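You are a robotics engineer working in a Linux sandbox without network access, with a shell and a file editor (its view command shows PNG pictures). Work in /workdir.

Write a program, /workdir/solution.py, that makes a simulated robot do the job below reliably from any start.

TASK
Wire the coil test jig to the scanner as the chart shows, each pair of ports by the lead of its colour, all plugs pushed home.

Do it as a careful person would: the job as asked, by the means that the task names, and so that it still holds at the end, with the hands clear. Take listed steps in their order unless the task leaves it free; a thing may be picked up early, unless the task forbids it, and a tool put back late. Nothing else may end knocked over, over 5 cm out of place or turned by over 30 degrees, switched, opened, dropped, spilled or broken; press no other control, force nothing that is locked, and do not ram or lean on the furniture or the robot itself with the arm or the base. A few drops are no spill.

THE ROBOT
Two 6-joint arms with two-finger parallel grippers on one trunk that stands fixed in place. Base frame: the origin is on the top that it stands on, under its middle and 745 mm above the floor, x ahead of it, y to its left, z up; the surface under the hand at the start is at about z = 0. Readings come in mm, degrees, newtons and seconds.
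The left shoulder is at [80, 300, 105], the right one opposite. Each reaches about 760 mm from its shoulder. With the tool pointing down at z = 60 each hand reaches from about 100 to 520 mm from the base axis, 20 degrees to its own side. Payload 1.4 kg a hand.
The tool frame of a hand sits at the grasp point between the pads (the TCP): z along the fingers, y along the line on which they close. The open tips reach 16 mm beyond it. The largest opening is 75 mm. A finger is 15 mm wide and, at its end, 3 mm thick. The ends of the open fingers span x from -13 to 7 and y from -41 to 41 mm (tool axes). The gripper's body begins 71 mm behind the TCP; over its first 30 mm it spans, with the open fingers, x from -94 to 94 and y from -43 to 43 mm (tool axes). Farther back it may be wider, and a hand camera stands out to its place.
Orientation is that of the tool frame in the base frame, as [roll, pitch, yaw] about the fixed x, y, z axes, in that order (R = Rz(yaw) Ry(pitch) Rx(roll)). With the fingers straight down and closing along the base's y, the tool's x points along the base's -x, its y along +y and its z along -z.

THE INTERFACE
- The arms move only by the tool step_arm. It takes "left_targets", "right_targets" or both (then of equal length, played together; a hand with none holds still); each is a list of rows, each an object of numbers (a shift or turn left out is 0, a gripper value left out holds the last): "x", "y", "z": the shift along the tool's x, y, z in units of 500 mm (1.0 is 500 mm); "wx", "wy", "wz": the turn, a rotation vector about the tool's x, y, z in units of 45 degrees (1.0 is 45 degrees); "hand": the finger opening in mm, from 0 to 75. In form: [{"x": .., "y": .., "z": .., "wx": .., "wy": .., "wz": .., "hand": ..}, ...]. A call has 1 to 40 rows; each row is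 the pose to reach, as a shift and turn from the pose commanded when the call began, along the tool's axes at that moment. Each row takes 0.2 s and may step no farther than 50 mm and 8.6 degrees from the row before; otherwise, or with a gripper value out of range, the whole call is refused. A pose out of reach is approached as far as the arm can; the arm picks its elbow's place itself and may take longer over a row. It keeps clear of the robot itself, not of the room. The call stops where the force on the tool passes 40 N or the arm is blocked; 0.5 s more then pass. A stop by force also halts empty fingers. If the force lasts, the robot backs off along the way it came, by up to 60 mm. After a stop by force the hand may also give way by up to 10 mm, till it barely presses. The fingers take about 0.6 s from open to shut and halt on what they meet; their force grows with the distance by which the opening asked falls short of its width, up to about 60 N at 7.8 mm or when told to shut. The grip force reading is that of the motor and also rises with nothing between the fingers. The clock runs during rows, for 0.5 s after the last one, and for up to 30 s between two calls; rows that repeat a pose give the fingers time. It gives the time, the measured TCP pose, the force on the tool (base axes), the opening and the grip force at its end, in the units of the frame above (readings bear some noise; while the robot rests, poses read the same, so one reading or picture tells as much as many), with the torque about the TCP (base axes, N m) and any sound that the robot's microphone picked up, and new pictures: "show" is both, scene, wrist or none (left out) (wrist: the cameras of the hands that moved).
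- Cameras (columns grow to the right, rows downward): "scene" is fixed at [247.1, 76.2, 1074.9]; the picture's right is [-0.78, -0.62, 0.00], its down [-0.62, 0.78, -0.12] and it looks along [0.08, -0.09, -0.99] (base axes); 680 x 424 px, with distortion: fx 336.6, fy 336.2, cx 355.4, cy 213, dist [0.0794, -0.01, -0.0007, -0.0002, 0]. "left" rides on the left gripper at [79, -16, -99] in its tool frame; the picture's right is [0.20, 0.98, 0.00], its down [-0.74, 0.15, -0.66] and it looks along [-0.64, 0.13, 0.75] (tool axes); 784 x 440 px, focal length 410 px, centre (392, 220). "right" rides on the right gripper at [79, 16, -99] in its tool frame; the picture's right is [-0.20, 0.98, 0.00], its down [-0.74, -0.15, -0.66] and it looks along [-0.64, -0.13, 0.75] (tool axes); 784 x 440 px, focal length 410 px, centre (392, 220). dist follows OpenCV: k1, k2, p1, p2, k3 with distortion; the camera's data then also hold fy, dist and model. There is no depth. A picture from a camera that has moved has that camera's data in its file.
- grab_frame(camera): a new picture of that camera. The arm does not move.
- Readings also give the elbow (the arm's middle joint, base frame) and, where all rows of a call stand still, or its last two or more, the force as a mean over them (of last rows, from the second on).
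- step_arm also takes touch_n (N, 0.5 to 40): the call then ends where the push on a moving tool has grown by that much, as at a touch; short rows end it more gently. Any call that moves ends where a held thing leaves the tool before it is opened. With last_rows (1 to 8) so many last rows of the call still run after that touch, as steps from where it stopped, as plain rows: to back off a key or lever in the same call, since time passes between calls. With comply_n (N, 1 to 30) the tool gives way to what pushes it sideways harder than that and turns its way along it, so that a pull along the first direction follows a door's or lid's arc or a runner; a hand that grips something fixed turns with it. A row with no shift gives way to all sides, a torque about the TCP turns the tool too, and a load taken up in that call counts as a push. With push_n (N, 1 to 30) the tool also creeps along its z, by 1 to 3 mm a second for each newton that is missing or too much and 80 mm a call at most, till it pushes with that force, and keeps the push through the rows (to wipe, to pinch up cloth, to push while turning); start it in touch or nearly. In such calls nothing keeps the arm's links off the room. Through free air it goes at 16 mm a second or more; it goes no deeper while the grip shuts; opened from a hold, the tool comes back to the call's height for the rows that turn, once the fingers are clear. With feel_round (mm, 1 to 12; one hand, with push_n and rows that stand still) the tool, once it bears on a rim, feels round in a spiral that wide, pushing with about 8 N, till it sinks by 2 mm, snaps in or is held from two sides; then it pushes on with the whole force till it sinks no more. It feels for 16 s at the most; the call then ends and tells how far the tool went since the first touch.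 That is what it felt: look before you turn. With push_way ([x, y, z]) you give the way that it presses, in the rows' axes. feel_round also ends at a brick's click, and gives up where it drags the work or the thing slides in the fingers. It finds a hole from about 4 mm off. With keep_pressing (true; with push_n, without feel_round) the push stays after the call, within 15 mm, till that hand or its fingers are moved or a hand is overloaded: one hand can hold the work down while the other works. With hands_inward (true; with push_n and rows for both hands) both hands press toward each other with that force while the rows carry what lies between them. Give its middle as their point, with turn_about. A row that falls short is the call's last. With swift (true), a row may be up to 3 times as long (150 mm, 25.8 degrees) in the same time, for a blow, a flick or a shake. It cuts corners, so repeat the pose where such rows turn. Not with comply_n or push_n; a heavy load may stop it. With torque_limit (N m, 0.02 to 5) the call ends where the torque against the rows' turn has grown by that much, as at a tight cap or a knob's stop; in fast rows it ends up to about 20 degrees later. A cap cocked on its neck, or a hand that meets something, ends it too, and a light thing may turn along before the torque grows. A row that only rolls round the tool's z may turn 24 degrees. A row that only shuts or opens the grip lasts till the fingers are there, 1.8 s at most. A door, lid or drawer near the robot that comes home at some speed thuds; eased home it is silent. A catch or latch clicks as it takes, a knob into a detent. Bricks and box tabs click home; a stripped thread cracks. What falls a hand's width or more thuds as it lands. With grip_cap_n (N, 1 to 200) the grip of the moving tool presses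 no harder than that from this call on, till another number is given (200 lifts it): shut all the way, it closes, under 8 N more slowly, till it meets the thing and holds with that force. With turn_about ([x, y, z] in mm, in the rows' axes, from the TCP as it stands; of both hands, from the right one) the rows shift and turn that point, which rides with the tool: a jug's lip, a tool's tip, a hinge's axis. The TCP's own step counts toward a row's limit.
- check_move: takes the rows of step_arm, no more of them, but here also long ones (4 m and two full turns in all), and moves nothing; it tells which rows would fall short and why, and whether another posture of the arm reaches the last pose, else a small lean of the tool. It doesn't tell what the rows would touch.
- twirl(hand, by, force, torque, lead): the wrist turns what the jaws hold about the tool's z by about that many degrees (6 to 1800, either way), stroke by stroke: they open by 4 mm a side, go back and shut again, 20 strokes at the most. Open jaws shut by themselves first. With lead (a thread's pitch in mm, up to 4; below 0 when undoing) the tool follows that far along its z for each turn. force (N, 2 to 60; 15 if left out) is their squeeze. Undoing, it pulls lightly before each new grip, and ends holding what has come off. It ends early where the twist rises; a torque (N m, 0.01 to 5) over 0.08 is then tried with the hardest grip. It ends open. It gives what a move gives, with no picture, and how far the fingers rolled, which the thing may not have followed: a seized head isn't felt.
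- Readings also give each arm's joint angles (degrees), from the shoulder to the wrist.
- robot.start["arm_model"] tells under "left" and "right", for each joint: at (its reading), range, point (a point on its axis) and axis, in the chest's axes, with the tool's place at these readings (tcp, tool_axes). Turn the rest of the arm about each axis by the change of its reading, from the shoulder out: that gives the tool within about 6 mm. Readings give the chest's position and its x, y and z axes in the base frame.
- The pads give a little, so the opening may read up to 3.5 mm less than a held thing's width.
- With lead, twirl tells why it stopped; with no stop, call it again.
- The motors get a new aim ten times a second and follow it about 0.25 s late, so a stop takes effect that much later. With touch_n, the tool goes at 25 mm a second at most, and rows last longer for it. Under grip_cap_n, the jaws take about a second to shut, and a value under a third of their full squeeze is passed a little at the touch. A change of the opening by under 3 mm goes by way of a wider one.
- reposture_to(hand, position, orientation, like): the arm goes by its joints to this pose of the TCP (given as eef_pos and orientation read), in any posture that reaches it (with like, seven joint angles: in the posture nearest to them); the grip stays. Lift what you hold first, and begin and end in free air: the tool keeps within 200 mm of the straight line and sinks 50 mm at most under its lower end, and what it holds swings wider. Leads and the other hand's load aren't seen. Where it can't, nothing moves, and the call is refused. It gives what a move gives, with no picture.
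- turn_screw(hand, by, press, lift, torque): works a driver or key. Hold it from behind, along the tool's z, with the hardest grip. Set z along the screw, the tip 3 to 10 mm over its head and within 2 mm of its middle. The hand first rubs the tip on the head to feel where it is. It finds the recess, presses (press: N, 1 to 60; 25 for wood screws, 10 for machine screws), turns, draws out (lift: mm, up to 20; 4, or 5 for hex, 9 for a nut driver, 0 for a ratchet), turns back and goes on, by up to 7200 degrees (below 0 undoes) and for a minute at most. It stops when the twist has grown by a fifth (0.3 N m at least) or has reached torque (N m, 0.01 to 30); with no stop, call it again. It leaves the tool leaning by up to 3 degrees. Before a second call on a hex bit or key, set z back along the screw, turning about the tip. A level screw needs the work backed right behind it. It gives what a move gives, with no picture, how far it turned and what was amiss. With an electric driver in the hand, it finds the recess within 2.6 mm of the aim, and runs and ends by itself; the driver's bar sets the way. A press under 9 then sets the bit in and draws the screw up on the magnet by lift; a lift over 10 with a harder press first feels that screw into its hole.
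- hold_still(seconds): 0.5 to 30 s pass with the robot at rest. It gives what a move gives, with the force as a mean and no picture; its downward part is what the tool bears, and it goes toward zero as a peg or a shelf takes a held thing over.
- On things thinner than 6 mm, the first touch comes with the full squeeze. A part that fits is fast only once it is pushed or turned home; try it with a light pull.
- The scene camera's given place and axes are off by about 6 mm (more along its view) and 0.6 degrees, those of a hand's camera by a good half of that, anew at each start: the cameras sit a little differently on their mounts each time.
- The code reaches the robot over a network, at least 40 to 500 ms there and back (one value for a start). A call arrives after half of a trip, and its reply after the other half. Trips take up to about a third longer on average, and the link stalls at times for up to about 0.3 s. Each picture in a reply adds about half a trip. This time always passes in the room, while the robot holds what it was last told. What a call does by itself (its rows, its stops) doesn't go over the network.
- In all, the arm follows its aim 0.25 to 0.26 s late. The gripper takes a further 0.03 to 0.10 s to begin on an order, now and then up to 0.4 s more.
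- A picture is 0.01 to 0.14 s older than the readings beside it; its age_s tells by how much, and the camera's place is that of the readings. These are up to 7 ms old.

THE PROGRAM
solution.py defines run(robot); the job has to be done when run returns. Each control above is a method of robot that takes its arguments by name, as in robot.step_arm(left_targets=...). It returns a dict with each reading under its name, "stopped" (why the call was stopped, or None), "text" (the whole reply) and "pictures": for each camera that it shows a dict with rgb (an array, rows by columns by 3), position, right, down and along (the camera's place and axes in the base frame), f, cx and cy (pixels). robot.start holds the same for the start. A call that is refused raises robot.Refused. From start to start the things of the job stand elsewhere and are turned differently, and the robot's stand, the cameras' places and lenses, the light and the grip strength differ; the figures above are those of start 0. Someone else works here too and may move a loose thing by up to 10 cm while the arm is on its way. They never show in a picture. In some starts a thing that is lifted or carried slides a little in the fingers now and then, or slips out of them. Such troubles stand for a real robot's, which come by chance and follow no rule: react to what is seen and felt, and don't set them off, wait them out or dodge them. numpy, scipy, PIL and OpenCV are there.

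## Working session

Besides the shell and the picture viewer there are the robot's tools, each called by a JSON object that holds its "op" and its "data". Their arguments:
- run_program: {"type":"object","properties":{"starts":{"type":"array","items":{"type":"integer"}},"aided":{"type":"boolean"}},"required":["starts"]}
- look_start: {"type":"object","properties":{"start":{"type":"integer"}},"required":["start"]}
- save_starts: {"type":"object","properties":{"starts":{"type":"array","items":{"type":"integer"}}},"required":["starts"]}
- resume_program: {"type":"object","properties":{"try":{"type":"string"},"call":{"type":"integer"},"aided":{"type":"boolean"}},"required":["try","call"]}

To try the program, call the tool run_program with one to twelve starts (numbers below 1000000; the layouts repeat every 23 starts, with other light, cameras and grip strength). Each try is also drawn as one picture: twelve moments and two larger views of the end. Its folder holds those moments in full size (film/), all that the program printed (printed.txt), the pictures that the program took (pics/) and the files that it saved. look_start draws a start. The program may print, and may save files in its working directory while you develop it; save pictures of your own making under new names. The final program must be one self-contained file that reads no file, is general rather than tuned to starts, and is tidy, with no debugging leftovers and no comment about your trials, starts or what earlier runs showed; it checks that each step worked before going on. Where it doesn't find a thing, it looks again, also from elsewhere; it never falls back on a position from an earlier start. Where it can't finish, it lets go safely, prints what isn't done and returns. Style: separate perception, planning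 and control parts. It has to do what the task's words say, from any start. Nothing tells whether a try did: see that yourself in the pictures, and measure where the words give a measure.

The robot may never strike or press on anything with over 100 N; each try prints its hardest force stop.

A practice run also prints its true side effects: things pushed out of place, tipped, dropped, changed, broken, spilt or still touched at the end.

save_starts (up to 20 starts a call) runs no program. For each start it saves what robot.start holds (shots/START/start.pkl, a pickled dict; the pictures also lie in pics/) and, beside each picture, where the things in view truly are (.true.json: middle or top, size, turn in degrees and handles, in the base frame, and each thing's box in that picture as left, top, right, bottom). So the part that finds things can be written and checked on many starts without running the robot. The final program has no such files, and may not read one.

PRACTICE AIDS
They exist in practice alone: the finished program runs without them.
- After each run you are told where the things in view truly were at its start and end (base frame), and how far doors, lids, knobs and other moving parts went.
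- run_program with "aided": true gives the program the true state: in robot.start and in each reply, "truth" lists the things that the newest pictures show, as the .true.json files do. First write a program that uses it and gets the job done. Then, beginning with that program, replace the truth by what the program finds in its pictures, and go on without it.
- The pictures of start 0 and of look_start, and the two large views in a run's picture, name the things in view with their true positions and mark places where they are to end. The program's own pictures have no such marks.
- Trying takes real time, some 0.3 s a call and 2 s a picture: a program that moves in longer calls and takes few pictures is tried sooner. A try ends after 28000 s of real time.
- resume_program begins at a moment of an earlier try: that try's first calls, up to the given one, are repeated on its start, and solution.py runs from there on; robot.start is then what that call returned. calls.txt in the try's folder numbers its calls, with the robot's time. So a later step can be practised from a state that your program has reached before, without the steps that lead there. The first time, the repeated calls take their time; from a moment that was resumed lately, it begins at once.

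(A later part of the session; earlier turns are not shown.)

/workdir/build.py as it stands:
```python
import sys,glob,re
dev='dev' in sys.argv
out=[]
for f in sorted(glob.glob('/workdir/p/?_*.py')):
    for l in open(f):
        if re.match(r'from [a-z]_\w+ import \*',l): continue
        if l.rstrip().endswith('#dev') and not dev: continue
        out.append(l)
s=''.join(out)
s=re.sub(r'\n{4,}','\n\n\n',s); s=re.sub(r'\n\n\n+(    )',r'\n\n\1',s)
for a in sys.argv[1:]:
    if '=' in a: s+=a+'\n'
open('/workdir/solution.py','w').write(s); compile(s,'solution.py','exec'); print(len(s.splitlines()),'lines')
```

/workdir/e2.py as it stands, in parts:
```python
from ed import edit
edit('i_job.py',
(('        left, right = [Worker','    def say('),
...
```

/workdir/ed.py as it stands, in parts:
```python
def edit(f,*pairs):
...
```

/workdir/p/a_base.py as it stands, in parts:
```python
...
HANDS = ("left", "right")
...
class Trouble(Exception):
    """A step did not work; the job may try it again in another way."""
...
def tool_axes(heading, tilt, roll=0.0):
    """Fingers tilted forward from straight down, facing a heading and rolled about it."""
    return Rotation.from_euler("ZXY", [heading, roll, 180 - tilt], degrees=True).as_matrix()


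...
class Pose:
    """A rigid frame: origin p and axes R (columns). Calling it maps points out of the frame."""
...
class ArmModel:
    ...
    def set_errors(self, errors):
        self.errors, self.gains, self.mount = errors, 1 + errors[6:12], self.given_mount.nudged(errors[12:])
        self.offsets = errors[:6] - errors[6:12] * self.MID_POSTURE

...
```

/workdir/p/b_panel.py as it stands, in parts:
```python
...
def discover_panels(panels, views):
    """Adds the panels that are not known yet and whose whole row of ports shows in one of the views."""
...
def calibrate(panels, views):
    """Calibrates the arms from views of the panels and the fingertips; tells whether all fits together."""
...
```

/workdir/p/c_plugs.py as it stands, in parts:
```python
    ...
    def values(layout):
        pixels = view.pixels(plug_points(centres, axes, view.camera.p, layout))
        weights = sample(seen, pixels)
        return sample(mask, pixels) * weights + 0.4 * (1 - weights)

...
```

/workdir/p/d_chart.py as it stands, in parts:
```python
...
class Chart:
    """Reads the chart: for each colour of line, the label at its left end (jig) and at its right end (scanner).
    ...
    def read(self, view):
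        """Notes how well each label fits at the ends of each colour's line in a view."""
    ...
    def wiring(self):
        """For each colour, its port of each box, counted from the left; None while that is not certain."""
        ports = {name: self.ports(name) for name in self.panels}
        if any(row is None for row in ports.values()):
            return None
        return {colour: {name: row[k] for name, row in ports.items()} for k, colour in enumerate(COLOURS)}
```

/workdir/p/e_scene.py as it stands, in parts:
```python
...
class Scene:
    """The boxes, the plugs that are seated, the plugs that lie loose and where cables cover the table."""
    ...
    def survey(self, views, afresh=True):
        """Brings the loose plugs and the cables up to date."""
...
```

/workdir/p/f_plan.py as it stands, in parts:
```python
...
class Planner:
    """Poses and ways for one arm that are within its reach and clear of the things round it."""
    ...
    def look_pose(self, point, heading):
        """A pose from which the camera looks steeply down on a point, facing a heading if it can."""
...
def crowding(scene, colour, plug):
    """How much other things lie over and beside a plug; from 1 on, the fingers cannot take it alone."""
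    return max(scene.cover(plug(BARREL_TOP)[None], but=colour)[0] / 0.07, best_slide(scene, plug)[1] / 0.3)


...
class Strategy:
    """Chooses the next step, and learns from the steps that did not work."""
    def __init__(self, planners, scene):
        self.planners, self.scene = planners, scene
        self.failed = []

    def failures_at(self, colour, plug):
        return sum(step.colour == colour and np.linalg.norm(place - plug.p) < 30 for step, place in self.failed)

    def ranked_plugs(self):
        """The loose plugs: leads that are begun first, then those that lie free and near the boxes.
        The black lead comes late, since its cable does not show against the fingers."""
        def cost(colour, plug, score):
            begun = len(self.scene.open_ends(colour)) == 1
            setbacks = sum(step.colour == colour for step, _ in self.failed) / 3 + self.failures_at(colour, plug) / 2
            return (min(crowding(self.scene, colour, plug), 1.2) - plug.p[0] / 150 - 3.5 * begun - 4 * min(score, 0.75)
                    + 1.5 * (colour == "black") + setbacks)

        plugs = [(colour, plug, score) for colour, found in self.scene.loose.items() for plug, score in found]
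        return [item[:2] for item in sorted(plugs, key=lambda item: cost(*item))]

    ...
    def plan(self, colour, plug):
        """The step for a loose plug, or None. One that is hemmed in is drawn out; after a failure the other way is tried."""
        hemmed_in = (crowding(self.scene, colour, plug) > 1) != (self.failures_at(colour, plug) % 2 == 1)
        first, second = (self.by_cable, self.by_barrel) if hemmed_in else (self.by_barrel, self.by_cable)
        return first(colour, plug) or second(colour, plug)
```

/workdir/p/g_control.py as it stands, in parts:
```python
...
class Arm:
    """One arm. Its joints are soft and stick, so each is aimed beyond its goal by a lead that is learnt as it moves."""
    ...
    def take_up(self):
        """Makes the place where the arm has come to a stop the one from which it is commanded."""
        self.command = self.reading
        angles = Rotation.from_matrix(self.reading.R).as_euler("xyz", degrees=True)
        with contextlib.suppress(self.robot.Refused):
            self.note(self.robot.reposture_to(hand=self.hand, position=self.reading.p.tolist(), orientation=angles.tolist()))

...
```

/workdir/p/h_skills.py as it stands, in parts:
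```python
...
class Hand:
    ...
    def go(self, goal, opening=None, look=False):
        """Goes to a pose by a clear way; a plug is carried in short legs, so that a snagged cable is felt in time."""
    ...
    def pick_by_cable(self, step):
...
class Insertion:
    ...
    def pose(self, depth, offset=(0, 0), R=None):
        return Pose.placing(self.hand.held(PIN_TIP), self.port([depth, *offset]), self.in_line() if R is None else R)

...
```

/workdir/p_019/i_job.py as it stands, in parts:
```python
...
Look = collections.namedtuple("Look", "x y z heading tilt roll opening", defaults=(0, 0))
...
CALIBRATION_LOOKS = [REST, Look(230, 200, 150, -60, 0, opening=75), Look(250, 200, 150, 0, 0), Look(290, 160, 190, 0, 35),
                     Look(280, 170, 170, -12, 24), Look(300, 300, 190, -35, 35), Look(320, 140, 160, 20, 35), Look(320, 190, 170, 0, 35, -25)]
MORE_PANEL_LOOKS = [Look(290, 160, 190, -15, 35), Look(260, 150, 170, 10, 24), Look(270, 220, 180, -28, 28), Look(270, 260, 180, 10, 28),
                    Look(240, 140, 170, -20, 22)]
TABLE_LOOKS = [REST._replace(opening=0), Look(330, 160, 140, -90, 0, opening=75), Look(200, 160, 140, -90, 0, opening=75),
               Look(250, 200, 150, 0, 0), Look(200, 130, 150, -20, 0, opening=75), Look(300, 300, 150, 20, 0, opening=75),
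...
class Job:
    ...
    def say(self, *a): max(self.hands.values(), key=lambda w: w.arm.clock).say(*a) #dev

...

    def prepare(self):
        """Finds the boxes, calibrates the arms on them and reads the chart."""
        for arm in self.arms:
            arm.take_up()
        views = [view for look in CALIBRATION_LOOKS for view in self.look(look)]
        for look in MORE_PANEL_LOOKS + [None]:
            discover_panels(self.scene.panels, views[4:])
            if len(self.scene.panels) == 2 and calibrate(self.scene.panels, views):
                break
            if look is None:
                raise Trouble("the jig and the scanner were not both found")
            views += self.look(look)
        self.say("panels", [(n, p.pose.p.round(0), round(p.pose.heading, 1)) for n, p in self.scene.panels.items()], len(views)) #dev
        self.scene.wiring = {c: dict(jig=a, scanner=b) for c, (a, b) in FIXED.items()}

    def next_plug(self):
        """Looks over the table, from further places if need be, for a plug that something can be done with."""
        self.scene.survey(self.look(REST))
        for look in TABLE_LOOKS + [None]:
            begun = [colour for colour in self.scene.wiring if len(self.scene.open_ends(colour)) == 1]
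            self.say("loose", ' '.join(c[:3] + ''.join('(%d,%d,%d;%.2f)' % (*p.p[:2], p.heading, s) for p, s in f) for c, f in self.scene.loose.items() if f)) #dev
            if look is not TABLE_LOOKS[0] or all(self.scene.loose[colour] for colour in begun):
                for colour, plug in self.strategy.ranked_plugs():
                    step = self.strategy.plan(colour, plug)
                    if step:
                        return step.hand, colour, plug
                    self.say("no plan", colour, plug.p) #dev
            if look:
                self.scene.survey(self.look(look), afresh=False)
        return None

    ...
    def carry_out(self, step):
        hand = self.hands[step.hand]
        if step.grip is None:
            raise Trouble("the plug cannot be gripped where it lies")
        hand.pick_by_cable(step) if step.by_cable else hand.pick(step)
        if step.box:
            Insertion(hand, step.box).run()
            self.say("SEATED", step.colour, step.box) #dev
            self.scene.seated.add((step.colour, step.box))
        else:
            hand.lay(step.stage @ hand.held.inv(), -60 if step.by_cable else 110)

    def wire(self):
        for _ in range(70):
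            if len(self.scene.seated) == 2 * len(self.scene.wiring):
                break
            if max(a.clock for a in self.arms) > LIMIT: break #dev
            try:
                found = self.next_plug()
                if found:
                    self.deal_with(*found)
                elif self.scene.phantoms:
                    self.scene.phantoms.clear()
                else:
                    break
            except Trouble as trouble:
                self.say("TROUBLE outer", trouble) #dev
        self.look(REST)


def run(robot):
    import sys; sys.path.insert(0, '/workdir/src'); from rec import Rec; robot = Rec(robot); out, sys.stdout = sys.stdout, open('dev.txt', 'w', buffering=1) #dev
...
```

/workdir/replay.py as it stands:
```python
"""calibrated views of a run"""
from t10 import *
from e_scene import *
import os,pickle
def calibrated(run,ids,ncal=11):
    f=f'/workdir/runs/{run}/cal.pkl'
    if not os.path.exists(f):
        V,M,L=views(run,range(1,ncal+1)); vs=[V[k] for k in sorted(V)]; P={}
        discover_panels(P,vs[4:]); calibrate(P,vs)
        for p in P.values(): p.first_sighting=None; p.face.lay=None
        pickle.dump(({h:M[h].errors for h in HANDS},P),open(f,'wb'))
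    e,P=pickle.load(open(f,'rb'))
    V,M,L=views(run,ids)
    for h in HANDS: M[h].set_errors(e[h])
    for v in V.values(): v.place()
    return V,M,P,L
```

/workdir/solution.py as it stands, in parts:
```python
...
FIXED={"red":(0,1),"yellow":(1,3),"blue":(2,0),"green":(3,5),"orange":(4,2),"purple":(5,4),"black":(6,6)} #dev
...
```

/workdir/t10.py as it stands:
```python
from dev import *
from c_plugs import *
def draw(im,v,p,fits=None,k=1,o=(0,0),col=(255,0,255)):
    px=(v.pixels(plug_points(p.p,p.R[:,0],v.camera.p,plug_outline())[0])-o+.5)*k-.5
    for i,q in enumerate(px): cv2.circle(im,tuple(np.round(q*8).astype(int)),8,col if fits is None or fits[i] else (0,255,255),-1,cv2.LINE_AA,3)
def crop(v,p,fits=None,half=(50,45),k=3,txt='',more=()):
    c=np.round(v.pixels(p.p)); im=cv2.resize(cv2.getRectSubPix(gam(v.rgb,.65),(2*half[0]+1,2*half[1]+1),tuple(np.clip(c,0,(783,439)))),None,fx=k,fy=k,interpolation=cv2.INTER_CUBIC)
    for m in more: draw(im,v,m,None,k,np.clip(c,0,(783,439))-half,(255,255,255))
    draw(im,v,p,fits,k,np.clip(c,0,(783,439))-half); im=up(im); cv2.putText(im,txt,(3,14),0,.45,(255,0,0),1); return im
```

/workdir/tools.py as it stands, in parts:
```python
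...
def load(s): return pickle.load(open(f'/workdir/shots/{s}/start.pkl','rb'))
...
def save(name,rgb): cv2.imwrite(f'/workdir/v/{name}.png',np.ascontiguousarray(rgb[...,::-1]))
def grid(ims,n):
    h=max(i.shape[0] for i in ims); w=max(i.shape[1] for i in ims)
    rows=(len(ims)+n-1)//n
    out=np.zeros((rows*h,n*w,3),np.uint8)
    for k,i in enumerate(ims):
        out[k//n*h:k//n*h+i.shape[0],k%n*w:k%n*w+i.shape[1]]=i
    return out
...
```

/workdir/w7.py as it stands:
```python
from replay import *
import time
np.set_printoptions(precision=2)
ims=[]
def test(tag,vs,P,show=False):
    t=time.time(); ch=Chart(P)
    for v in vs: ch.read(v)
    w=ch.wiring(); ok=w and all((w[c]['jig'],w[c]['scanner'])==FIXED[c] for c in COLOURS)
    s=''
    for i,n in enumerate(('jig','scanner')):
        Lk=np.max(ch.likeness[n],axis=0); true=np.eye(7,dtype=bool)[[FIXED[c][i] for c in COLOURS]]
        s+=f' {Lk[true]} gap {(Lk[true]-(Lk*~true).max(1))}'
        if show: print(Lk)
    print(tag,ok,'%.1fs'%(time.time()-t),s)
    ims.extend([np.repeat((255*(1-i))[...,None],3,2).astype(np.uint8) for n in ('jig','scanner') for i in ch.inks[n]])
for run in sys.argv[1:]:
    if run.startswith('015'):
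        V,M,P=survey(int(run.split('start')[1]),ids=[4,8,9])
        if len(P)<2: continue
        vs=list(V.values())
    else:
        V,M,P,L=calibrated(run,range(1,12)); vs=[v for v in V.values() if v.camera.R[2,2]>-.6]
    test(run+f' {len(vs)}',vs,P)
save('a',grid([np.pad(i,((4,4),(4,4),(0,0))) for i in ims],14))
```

View /workdir/v/a.png

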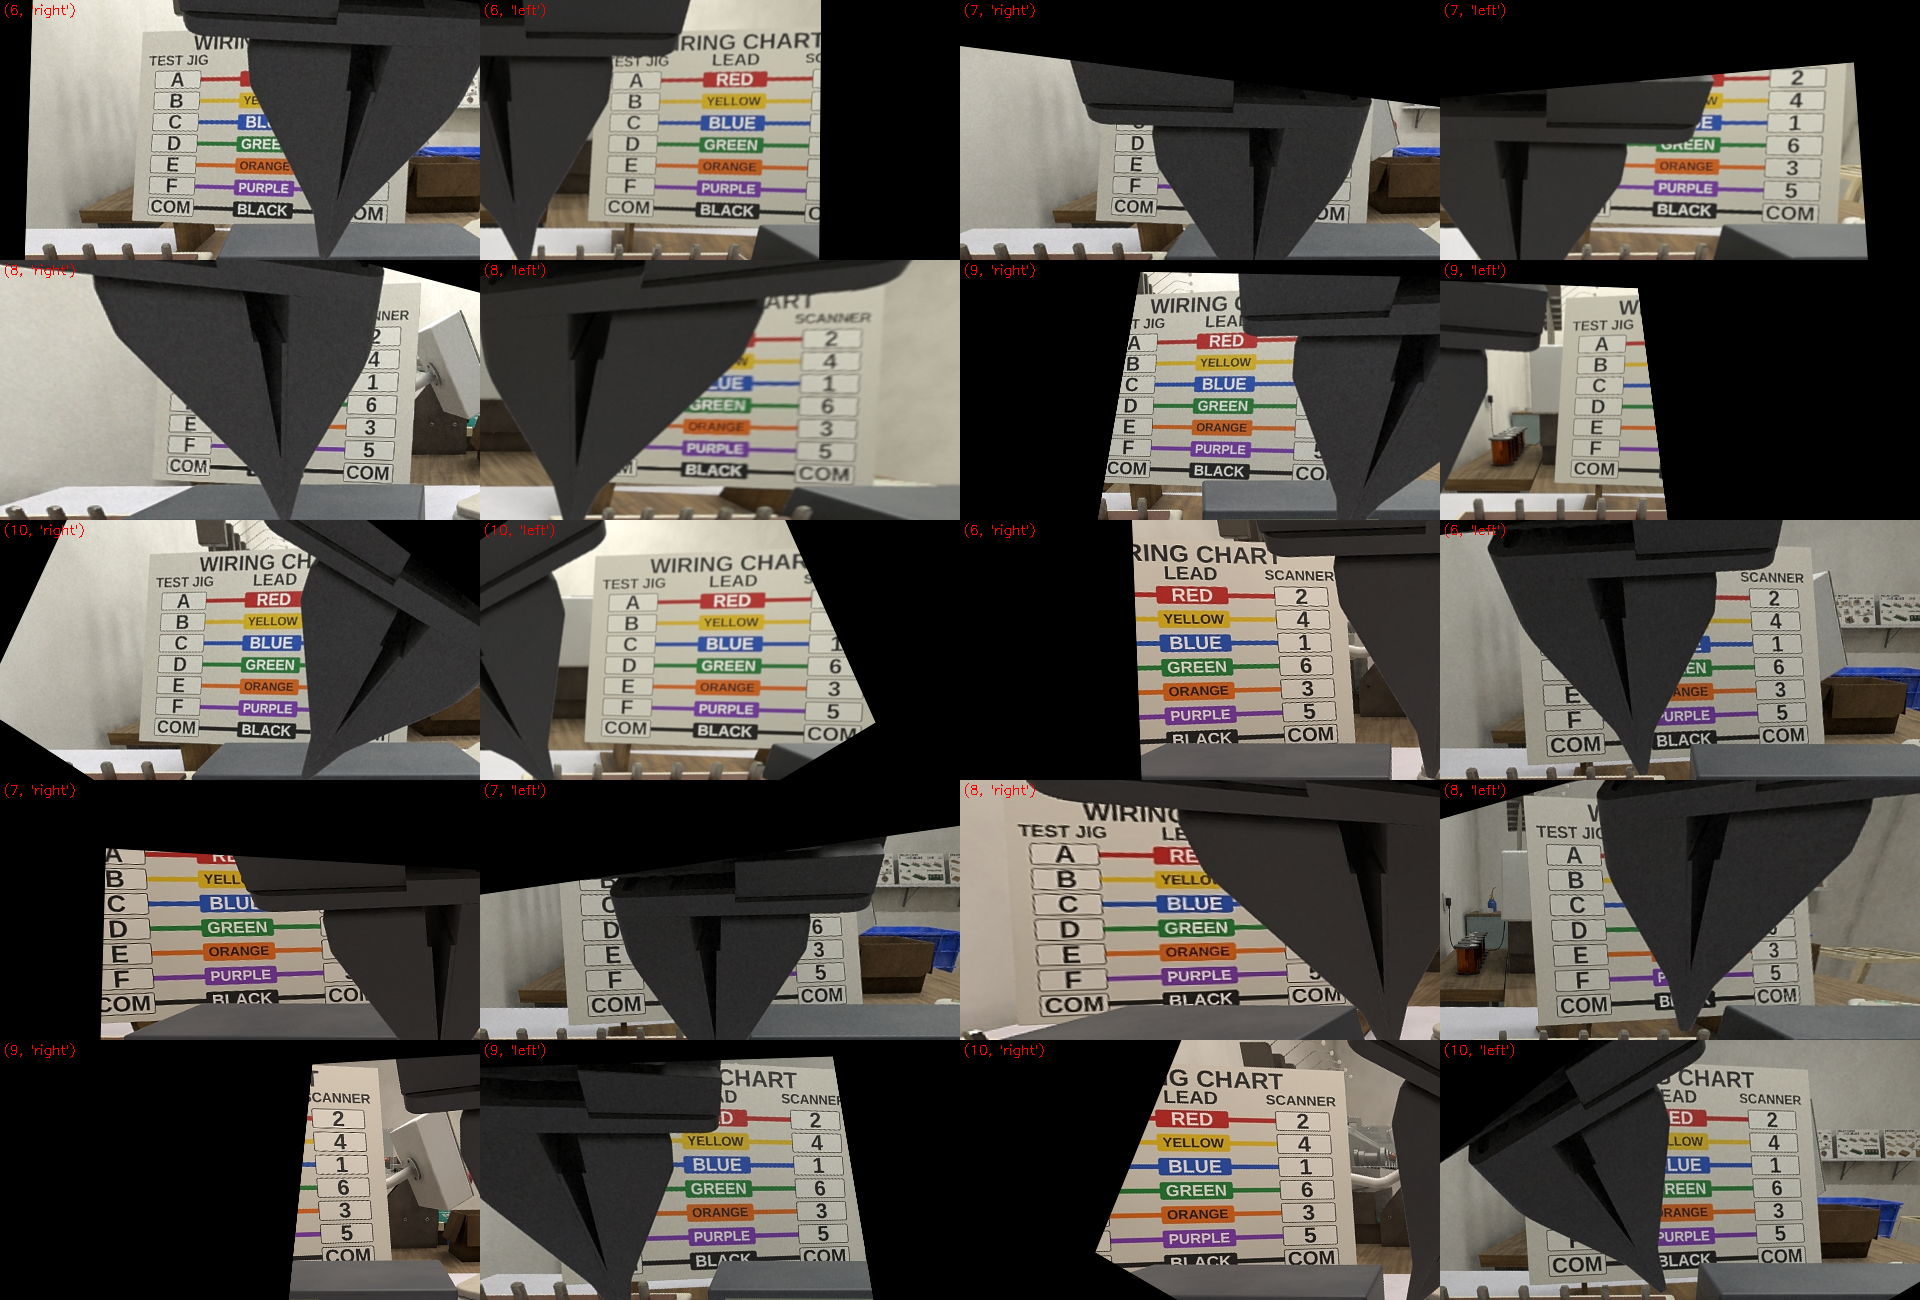

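```bash
cd /workdir; export OMP_NUM_THREADS=1; python w7.py 015_start{0,1,3,5,7,10,12,16,19,21}; python - <<'E'
from replay import *
V,M,P=survey(0,ids=[4,8,9]); V2,M,P2=survey(12,ids=[4,8,9])
save('a',grid([cv2.putText(cv2.resize(up(v.rgb),None,fx=.5,fy=.5,interpolation=cv2.INTER_AREA),str(k),(3,14),0,.5,(255,0,255),1) for k,v in [*V.items(),*V2.items()]],4))
E
```

```text
015_start0 6 True 3.0s  [0.94 0.94 0.96 0.95 0.94 0.94 0.86] gap [0.35 0.11 0.11 0.14 0.18 0.15 0.25] [0.91 0.93 0.94 0.94 0.94 0.9  0.85] gap [0.17 0.15 0.23 0.05 0.21 0.11 0.34]
015_start1 6 True 2.9s  [0.93 0.91 0.92 0.91 0.92 0.91 0.65] gap [0.31 0.13 0.12 0.11 0.15 0.17 0.05] [0.9  0.9  0.91 0.89 0.89 0.75 0.72] gap [0.19 0.14 0.16 0.02 0.2  0.08 0.26]
015_start3 6 True 2.8s  [0.94 0.94 0.95 0.95 0.97 0.95 0.84] gap [0.29 0.12 0.13 0.12 0.2  0.13 0.23] [0.92 0.94 0.95 0.94 0.94 0.92 0.79] gap [0.13 0.13 0.18 0.04 0.19 0.09 0.19]
015_start5 6 True 2.9s  [0.97 0.96 0.97 0.96 0.97 0.96 0.9 ] gap [0.32 0.14 0.13 0.15 0.21 0.17 0.24] [0.95 0.94 0.97 0.97 0.94 0.94 0.87] gap [0.2  0.16 0.22 0.08 0.23 0.12 0.31]
015_start7 6 True 2.9s  [0.93 0.91 0.93 0.92 0.94 0.9  0.71] gap [0.3  0.11 0.13 0.12 0.18 0.19 0.1 ] [0.9  0.91 0.93 0.93 0.9  0.84 0.62] gap [0.15 0.15 0.19 0.05 0.18 0.15 0.12]
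015_start10 6 True 2.9s  [0.97 0.95 0.95 0.93 0.97 0.96 0.4 ] gap [ 0.31  0.14  0.12  0.14  0.2   0.17 -0.23] [0.94 0.94 0.94 0.97 0.93 0.92 0.5 ] gap [ 0.18  0.16  0.19  0.07  0.22  0.11 -0.04]
015_start12 6 True 2.9s  [0.96 0.92 0.92 0.91 0.93 0.91 0.44] gap [ 0.34  0.15  0.11  0.11  0.22  0.18 -0.13] [0.92 0.93 0.93 0.94 0.91 0.92 0.88] gap [0.17 0.16 0.19 0.07 0.2  0.1  0.37]
015_start16 6 True 2.8s  [0.92 0.91 0.92 0.92 0.93 0.88 0.59] gap [0.29 0.12 0.12 0.11 0.2  0.14 0.04] [0.9  0.89 0.92 0.93 0.9  0.84 0.75] gap [0.16 0.13 0.16 0.06 0.18 0.1  0.23]
015_start19 6 None 2.9s  [0.89 0.88 0.83 0.9  0.92 0.73 0.4 ] gap [ 0.29  0.13  0.07  0.15  0.18  0.07 -0.24] [0.83 0.88 0.85 0.92 0.91 0.84 0.48] gap [ 0.17  0.13  0.19  0.04  0.18  0.12 -0.06]
015_start21 6 True 2.7s  [0.96 0.94 0.95 0.94 0.94 0.96 0.91] gap [0.34 0.13 0.14 0.14 0.2  0.19 0.3 ] [0.92 0.96 0.94 0.96 0.93 0.92 0.68] gap [0.16 0.18 0.22 0.08 0.25 0.11 0.2 ]
```

View /workdir/v/a.png

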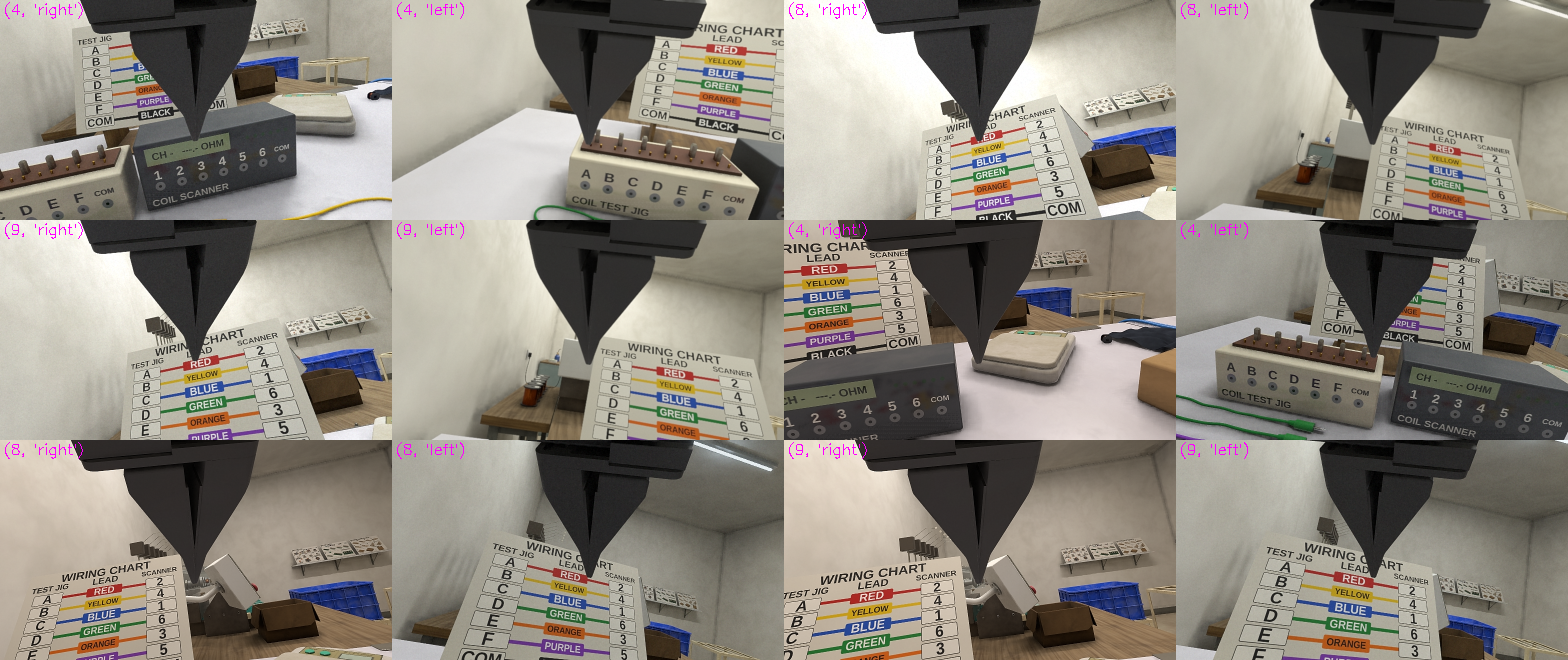

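```bash
cd /workdir; export OMP_NUM_THREADS=1; cat > e1.py <<'E'
from ed import edit
edit('f_plan.py',
('''        self.failed = []

    def failures_at(self, colour, plug):
        return sum(step.colour == colour and np.linalg.norm(place - plug.p) < 30 for step, place in self.failed)
''','''        self.failed, self.last = [], None

    def failures_at(self, colour, plug):
        return [step for step, place in self.failed if step.colour == colour and np.linalg.norm(place - plug.p) < 30]

    def just_laid(self, colour, plug):
        step = self.last
        return bool(step and step.stage and step.colour == colour and np.linalg.norm(step.stage.p - plug.p) < 60)
'''),
('''        """The loose plugs: leads that are begun first, then those that lie free and near the boxes.''',
'''        """The loose plugs: the one just laid and leads that are begun first, then those that lie free and near the boxes.'''),
('self.failures_at(colour, plug) / 2','len(self.failures_at(colour, plug)) / 2'),
('''+ 1.5 * (colour == "black") + setbacks)''','''- 3 * self.just_laid(colour, plug) + 1.5 * (colour == "black") + setbacks)'''),
(('        """The step for a loose plug, or None.',None),'''        """The step for a loose plug, or None. One that is hemmed in is drawn out; failures count against their way."""
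        hemmed_in = crowding(self.scene, colour, plug) + sum(-0.7 if step.by_cable else 0.7 for step in self.failures_at(colour, plug)) > 1
        first, second = (self.by_cable, self.by_barrel) if hemmed_in else (self.by_barrel, self.by_cable)
        return first(colour, plug) or second(colour, plug)
'''))
edit('i_job.py',
('''TABLE_LOOKS =''','''CHART_LOOKS = [Look(330, 170, 280, -15, 60), Look(320, 170, 255, 0, 52), Look(290, 160, 200, -20, 36), Look(330, 170, 240, 18, 48),
               Look(300, 200, 230, -38, 45)]
TABLE_LOOKS ='''),
(('    def prepare(self):','    def next_plug'),'''    def find_boxes(self):
        """Finds both boxes and calibrates the arms on them; gives the views that were taken."""
        views = [view for look in CALIBRATION_LOOKS for view in self.look(look)]
        for look in MORE_PANEL_LOOKS + [None]:
            discover_panels(self.scene.panels, views[4:])
            if len(self.scene.panels) == 2 and calibrate(self.scene.panels, views):
                self.say("panels", [(n, p.pose.p.round(0), round(p.pose.heading, 1)) for n, p in self.scene.panels.items()], len(views)) #dev
                return views
            views += self.look(look) if look else []
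        raise Trouble("the jig and the scanner were not both found")

    def read_chart(self, views):
        chart = Chart(self.scene.panels)
        for look in CHART_LOOKS + [None]:
            for view in views:
                chart.read(view)
            if chart.wiring():
                self.say("chart", all((w["jig"], w["scanner"]) == FIXED[c] for c, w in chart.wiring().items())) #dev
                return chart.wiring()
            views = self.look(look) if look else []
        raise Trouble("the chart could not be read")

    def prepare(self):
        for arm in self.arms:
            arm.take_up()
        self.scene.wiring = self.read_chart(self.find_boxes()[6:])

'''),
('''        hand.pick_by_cable(step) if''','''        self.strategy.last = step
        hand.pick_by_cable(step) if'''),
('''                self.say("TROUBLE outer", trouble) #dev
''','''                self.say("TROUBLE outer", trouble) #dev
        for box, name in (("jig", "left"), ("scanner", "right")): #dev
            for back, side, z, tilt, swing in ((120, 50, 95, 5, 0), (120, -50, 95, 5, 0), (150, 60, 110, 15, -20), (150, -60, 110, 15, 20), (70, 0, 130, -10, 0)): #dev
                with contextlib.suppress(Trouble): self.hands[name].go(self.scene.panels[box].pose @ Pose((-back, side, z), tool_axes(swing, tilt)), 0, look=True); self.say("check", box) #dev
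'''))
E
python e1.py
cat > w8.py <<'E'
# plans for every plug of the survey layouts
from replay import *
from i_job import *
import time
np.set_printoptions(precision=0)
class R: 
    class Refused(Exception): pass
for s in map(int,sys.argv[1:]):
    V,M,P=survey(s)
    if len(P)<2: continue
    r=R(); r.start=load(s); A={h:Arm(r,h) for h in HANDS}
    sc=Scene(); sc.panels=P; sc.wiring={c:dict(jig=a,scanner=b) for c,(a,b) in FIXED.items()}
    PL={h:Planner(A[h],sc) for h in HANDS}; S=Strategy(PL,sc)
    for h in HANDS: A[h].model.set_errors(M[h].errors)
    sc.survey([v for v in V.values() if v.camera.R[2,2]<-.6]); out=[]; t=time.time()
    for c,p in S.ranked_plugs():
        st=S.plan(c,p); lk=st and PL[st.hand].look_pose(p.p,p.heading)
        out.append('%s(%d,%d,%d)'%(c[:3],*p.p[:2],p.heading)+('NONE' if not st else st.hand[0]+('C' if st.by_cable else '')+(st.box[0].upper() if st.box else '>(%d,%d,%d)'%(*st.stage.p[:2],st.stage.heading))+('' if lk else ' NOLOOK')))
    print(s,len(out),'%.0fs'%(time.time()-t),' '.join(out))
E
python w8.py 0 1 3 5 7 > o1.txt & python w8.py 10 12 16 19 21 > o2.txt; wait; cat o1.txt o2.txt
```

```text
0 12 1s gre(403,-13,-97)l>(260,-120,-100) red(335,-93,75)rS red(308,-84,79)rS ora(269,82,-81)lJ gre(374,-11,-98)lJ ora(227,87,-80)lJ yel(384,-176,84)rC>(260,-100,75) pur(218,-60,-101)lJ yel(358,-174,95)rC>(260,-100,75) blu(172,85,-99)lJ bla(235,-280,85)rS bla(211,-281,80)rS
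1 13 1s yel(373,-217,105)rS pur(310,89,-85)lJ ora(267,27,-93)lJ red(280,-88,91)rS red(252,-90,91)rS yel(398,-211,108)rC>(360,-180,50) ora(239,29,-96)lJ gre(356,-20,-111)lC>(320,-40,-75) gre(383,-29,-110)l>(220,-80,-100) pur(333,74,-90)lC>(320,20,-75) blu(155,-62,-65)lJ bla(293,-169,81)rS bla(265,-165,82)rS
3 14 1s yel(365,-148,62)rS yel(341,-133,57)rS gre(339,27,-85)lJ red(372,-59,77)rS pur(301,101,-70)lJ gre(368,27,-85)lJ pur(328,109,-68)lJ blu(221,0,-79)lJ red(399,-64,78)rC>(280,-140,75) blu(252,7,-88)lC>(300,-20,-75) bla(215,-114,114)rS ora(161,26,-123)lC>(260,-100,-100) ora(143,27,-116)lC>(260,-100,-100) bla(189,-132,119)rS
5 13 1s yel(385,-82,88)rS gre(386,199,-99)lJ pur(334,137,-74)lJ pur(307,130,-74)lJ red(298,9,125)rS red(322,25,125)rS ora(250,115,-80)lJ gre(411,195,-100)lC>(360,40,-75) yel(356,-79,83)rS blu(162,31,-116)lJ ora(223,110,-81)lC>(260,60,-75) bla(204,-210,112)rS bla(178,-220,111)rS
7 14 1s gre(393,-36,-56)lJ yel(362,-267,116)r>(220,-120,75) yel(337,-279,116)r>(220,-120,75) pur(322,26,-83)lJ pur(294,22,-83)lJ gre(368,-49,-58)lJ red(295,-81,102)rS red(268,-87,102)rS ora(246,29,-66)lJ ora(225,20,-59)lJ bla(352,-166,82)rS blu(138,-67,-104)lJ blu(165,-75,-105)lJ bla(324,-162,81)rC>(360,-100,50)
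10 14 1s blu(311,41,-87)lJ yel(372,-223,89)rS yel(399,-225,89)rS pur(266,144,-101)lJ red(356,-37,91)rS gre(387,48,-81)lC>(320,-40,-75) red(382,-37,81)rC>(320,-40,75) ora(190,85,-83)lJ gre(367,55,-88)lC>(300,-20,-75) ora(161,87,-83)lJ pur(293,140,-99)lJ blu(276,34,-101)lC>(260,-100,-100) bla(257,-161,108)rS bla(229,-171,116)rS
12 14 1s red(375,105,82)rS pur(344,252,-89)lJ pur(316,252,-92)lJ gre(372,239,-88)lJ ora(284,256,-91)lJ red(346,110,78)rS ora(256,256,-91)lJ blu(246,177,-65)lJ blu(221,164,-65)l>(240,120,-75) gre(398,241,-90)l>(300,80,-75) yel(367,-79,52)rC>(360,-200,50) yel(346,-61,57)rC>(300,80,50) bla(256,65,113)rS bla(232,54,112)rS
16 14 1s yel(397,-158,89)rS gre(392,109,-84)lJ gre(364,107,-85)lJ pur(404,182,-86)lC>(340,60,-75) yel(424,-158,88)rC>(360,20,75) red(302,27,72)rS ora(275,243,-80)lJ ora(247,240,-82)lJ pur(377,180,-89)lC>(340,60,-75) red(277,38,71)rS bla(368,-68,54)rS bla(343,-48,52)rS blu(179,54,-118)lJ blu(209,57,70)rS
19 14 1s gre(347,56,-53)lJ gre(369,72,-52)lJ yel(357,-126,107)rS pur(294,183,-93)lJ pur(322,180,-93)lJ ora(236,136,-90)lJ red(402,-217,75)rC>(340,-60,75) ora(209,135,-90)lJ yel(383,-116,106)rC>(340,-60,75) red(371,-214,78)rC>(300,-80,75) blu(254,11,-125)lC>(200,-40,-100) blu(231,29,-123)lC>(200,-40,-100) bla(232,-184,102)rS bla(204,-195,103)rS
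21 14 1s pur(384,25,-98)lJ red(343,-83,93)rS pur(355,27,-91)lJ red(370,-81,91)rS gre(281,-26,-93)lJ gre(310,-27,-93)lJ yel(375,-295,86)rC>(300,-80,75) ora(222,-12,-87)lJ yel(344,-292,86)rC>(300,-80,75) ora(189,-22,-92)lJ blu(101,-74,-82)lJ blu(72,-77,-82)r>(200,-100,-75) bla(271,-134,119)rS bla(237,-157,116)rC>(220,-100,75)
```

```bash
cd /workdir; python build.py dev LIMIT=1200
```

```text
1801 lines
```

{"op": "run_program", "data": {"starts": [3,8,12,16], "aided": true}}

```text
start 3: the program ran to its end; ended at 1253 s after 599 calls; force stops 0; side effects: none; picture: runs/020_start3/film.png
truly, at the start (base frame, mm): coil scanner middle [498.0, -160.0, 58.0], turned -90.0 degrees; red lead middle [359.0, -184.0, 4.0]; red plug middle [380.0, -48.0, 6.0], turned 127.0 degrees; red plug middle [407.0, -51.0, 6.0], turned -7.0 degrees; yellow lead middle [294.0, -253.0, 4.0]; yellow plug middle [352.0, -122.0, 6.0], turned -29.0 degrees; yellow plug middle [376.0, -136.0, 6.0], turned -22.0 degrees; blue lead middle [212.0, 135.0, 2.0]; blue plug middle [261.0, 1.0, 6.0], turned -174.0 degrees; blue plug middle [231.0, -7.0, 6.0], turned 11.0 degrees; green lead middle [358.0, 172.0, 2.0]; green plug middle [372.0, 29.0, 6.0], turned -171.0 degrees; green plug middle [344.0, 29.0, 6.0], turned -1.0 degrees; orange lead middle [223.0, 152.0, 5.0]; orange plug middle [165.0, 26.0, 6.0], turned 145.0 degrees; orange plug middle [147.0, 27.0, 6.0], turned 153.0 degrees
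truly, at the end (base frame, mm): coil scanner middle [503.0, -161.0, 58.0], turned -92.0 degrees; red lead middle [413.0, 97.0, 25.0]; red plug middle [442.0, -91.0, 42.0], turned -90.0 degrees; red plug middle [437.0, 222.0, 42.0], turned -90.0 degrees; yellow lead middle [335.0, 2.0, 18.0]; yellow plug middle [437.0, 188.0, 42.0], turned -90.0 degrees; yellow plug middle [440.0, -159.0, 42.0], turned -32.0 degrees; blue lead middle [340.0, 74.0, 22.0]; blue plug middle [437.0, 154.0, 42.0], turned -88.0 degrees; blue plug middle [443.0, -57.0, 42.0], turned 88.0 degrees; green lead middle [386.0, -31.0, 27.0]; green plug middle [438.0, -227.0, 42.0], turned 88.0 degrees; green plug middle [436.0, 120.0, 42.0], turned -90.0 degrees; orange lead middle [284.0, 53.0, 14.0]; orange plug middle [195.0, -74.0, 8.0], turned 143.0 degrees; orange plug middle [219.0, -40.0, 11.0], turned 105.0 degrees
troubles 7
seated 10

start 8: the program ran to its end; ended at 1250 s after 573 calls; force stops 0; side effects: none; picture: runs/020_start8/film.png
truly, at the start (base frame, mm): coil scanner middle [497.0, -210.0, 58.0], turned -90.0 degrees; red lead middle [366.0, -265.0, 2.0]; red plug middle [289.0, -144.0, 6.0], turned -165.0 degrees; red plug middle [313.0, -131.0, 6.0], turned 32.0 degrees; yellow lead middle [405.0, -380.0, 3.0]; yellow plug middle [332.0, -257.0, 6.0], turned 32.0 degrees; yellow plug middle [357.0, -244.0, 6.0], turned -158.0 degrees; blue lead middle [146.0, 134.0, 2.0]; blue plug middle [135.0, -9.0, 6.0], turned -117.0 degrees; blue plug middle [107.0, -4.0, 6.0], turned -15.0 degrees; green lead middle [309.0, 109.0, 4.0]; green plug middle [361.0, -28.0, 6.0], turned 14.0 degrees; green plug middle [332.0, -29.0, 6.0], turned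 15.0 degrees; orange lead middle [267.0, 143.0, 4.0]; orange plug middle [235.0, 3.0, 6.0], turned 163.0 degrees; orange plug middle [208.0, 13.0, 6.0], turned 169.0 degrees
truly, at the end (base frame, mm): coil scanner middle [501.0, -210.0, 58.0], turned -90.0 degrees; red lead middle [345.0, 25.0, 18.0]; red plug middle [445.0, 178.0, 42.0], turned -93.0 degrees; red plug middle [438.0, -141.0, 42.0], turned -88.0 degrees; yellow lead middle [373.0, -24.0, 27.0]; yellow plug middle [438.0, -209.0, 42.0], turned -90.0 degrees; yellow plug middle [444.0, 144.0, 42.0], turned -93.0 degrees; blue lead middle [320.0, 22.0, 21.0]; blue plug middle [442.0, 110.0, 42.0], turned -91.0 degrees; blue plug middle [438.0, -107.0, 42.0], turned 72.0 degrees; green lead middle [360.0, -75.0, 22.0]; green plug middle [440.0, 76.0, 42.0], turned 87.0 degrees; green plug middle [437.0, -277.0, 42.0], turned 89.0 degrees; orange lead middle [343.0, -37.0, 23.0]; orange plug middle [438.0, 42.0, 42.0], turned 87.0 degrees; orange plug middle [437.0, -175.0, 42.0], turned 89.0 degrees
troubles 0
seated 13

start 12: the program ran to its end; ended at 1207 s after 555 calls; force stops 0; side effects: orange lead is still touched; picture: runs/020_start12/film.png
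truly, at the start (base frame, mm): coil scanner middle [497.0, -10.0, 58.0], turned -90.0 degrees; red lead middle [318.0, -20.0, 6.0]; red plug middle [341.0, 119.0, 6.0], turned -8.0 degrees; red plug middle [369.0, 114.0, 6.0], turned -9.0 degrees; yellow lead middle [270.0, -180.0, 4.0]; yellow plug middle [343.0, -56.0, 6.0], turned 148.0 degrees; yellow plug middle [365.0, -72.0, 6.0], turned 147.0 degrees; blue lead middle [168.0, 299.0, 2.0]; blue plug middle [242.0, 176.0, 6.0], turned -82.0 degrees; blue plug middle [216.0, 164.0, 6.0], turned 21.0 degrees; green lead middle [378.0, 383.0, 2.0]; green plug middle [392.0, 240.0, 6.0], turned -173.0 degrees; green plug middle [364.0, 240.0, 6.0], turned -3.0 degrees; orange lead middle [267.0, 397.0, 2.0]; orange plug middle [278.0, 254.0, 6.0], turned -164.0 degrees; orange plug middle [249.0, 255.0, 6.0], turned -5.0 degrees
truly, at the end (base frame, mm): coil scanner middle [311.0, 93.0, 64.0], turned -173.0 degrees; red lead middle [321.0, 208.0, 22.0]; red plug middle [360.0, 148.0, 6.0], turned -78.0 degrees; red plug middle [319.0, 190.0, 6.0], turned -118.0 degrees; yellow lead middle [338.0, 234.0, 33.0]; yellow plug middle [408.0, 376.0, 42.0], turned -88.0 degrees; yellow plug middle [303.0, 158.0, 57.0], turned 38.0 degrees; blue lead middle [295.0, 267.0, 25.0]; blue plug middle [408.0, 342.0, 42.0], turned -86.0 degrees; green lead middle [325.0, 277.0, 15.0]; green plug middle [236.0, 149.0, 57.0], turned -30.0 degrees; green plug middle [409.0, 308.0, 42.0], turned 90.0 degrees; orange lead middle [315.0, 238.0, 66.0]; orange plug middle [409.0, 274.0, 42.0], turned -88.0 degrees; orange plug middle [336.0, 289.0, 88.0], turned 115.0 degrees; purple lead middle [258.0, 233.0, 28.0]
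troubles 17
seated 10

start 16: the program ran to its end; ended at 1258 s after 628 calls; force stops 0; side effects: none; picture: runs/020_start16/film.png
truly, at the start (base frame, mm): coil scanner middle [497.0, -110.0, 58.0], turned -90.0 degrees; red lead middle [234.0, -104.0, 2.0]; red plug middle [280.0, 32.0, 6.0], turned 145.0 degrees; red plug middle [305.0, 20.0, 6.0], turned -19.0 degrees; yellow lead middle [404.0, -305.0, 2.0]; yellow plug middle [390.0, -163.0, 6.0], turned 15.0 degrees; yellow plug middle [418.0, -162.0, 6.0], turned 177.0 degrees; blue lead middle [224.0, 176.0, 2.0]; blue plug middle [202.0, 34.0, 6.0], turned -46.0 degrees; blue plug middle [178.0, 49.0, 6.0], turned -35.0 degrees; green lead middle [380.0, 233.0, 2.0]; green plug middle [395.0, 90.0, 6.0], turned -170.0 degrees; green plug middle [367.0, 89.0, 6.0], turned -3.0 degrees; orange lead middle [259.0, 370.0, 2.0]; orange plug middle [284.0, 229.0, 6.0], turned -176.0 degrees; orange plug middle [256.0, 227.0, 6.0], turned 0.0 degrees
truly, at the end (base frame, mm): coil scanner middle [503.0, -109.0, 58.0], turned -90.0 degrees; red lead middle [231.0, -102.0, 2.0]; red plug middle [308.0, 18.0, 6.0], turned -32.0 degrees; red plug middle [322.0, 8.0, 6.0], turned -10.0 degrees; yellow lead middle [353.0, 63.0, 20.0]; yellow plug middle [440.0, -109.0, 42.0], turned 91.0 degrees; yellow plug middle [443.0, 244.0, 42.0], turned 92.0 degrees; blue lead middle [340.0, 146.0, 13.0]; blue plug middle [444.0, 210.0, 42.0], turned -88.0 degrees; blue plug middle [203.0, 33.0, 6.0], turned -45.0 degrees; green lead middle [365.0, -4.0, 21.0]; green plug middle [439.0, -177.0, 42.0], turned 89.0 degrees; green plug middle [445.0, 176.0, 42.0], turned 89.0 degrees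; orange lead middle [317.0, 48.0, 20.0]; orange plug middle [447.0, 142.0, 42.0], turned 90.0 degrees; orange plug middle [440.0, -74.0, 42.0], turned 88.0 degrees
troubles 15
seated 9
```

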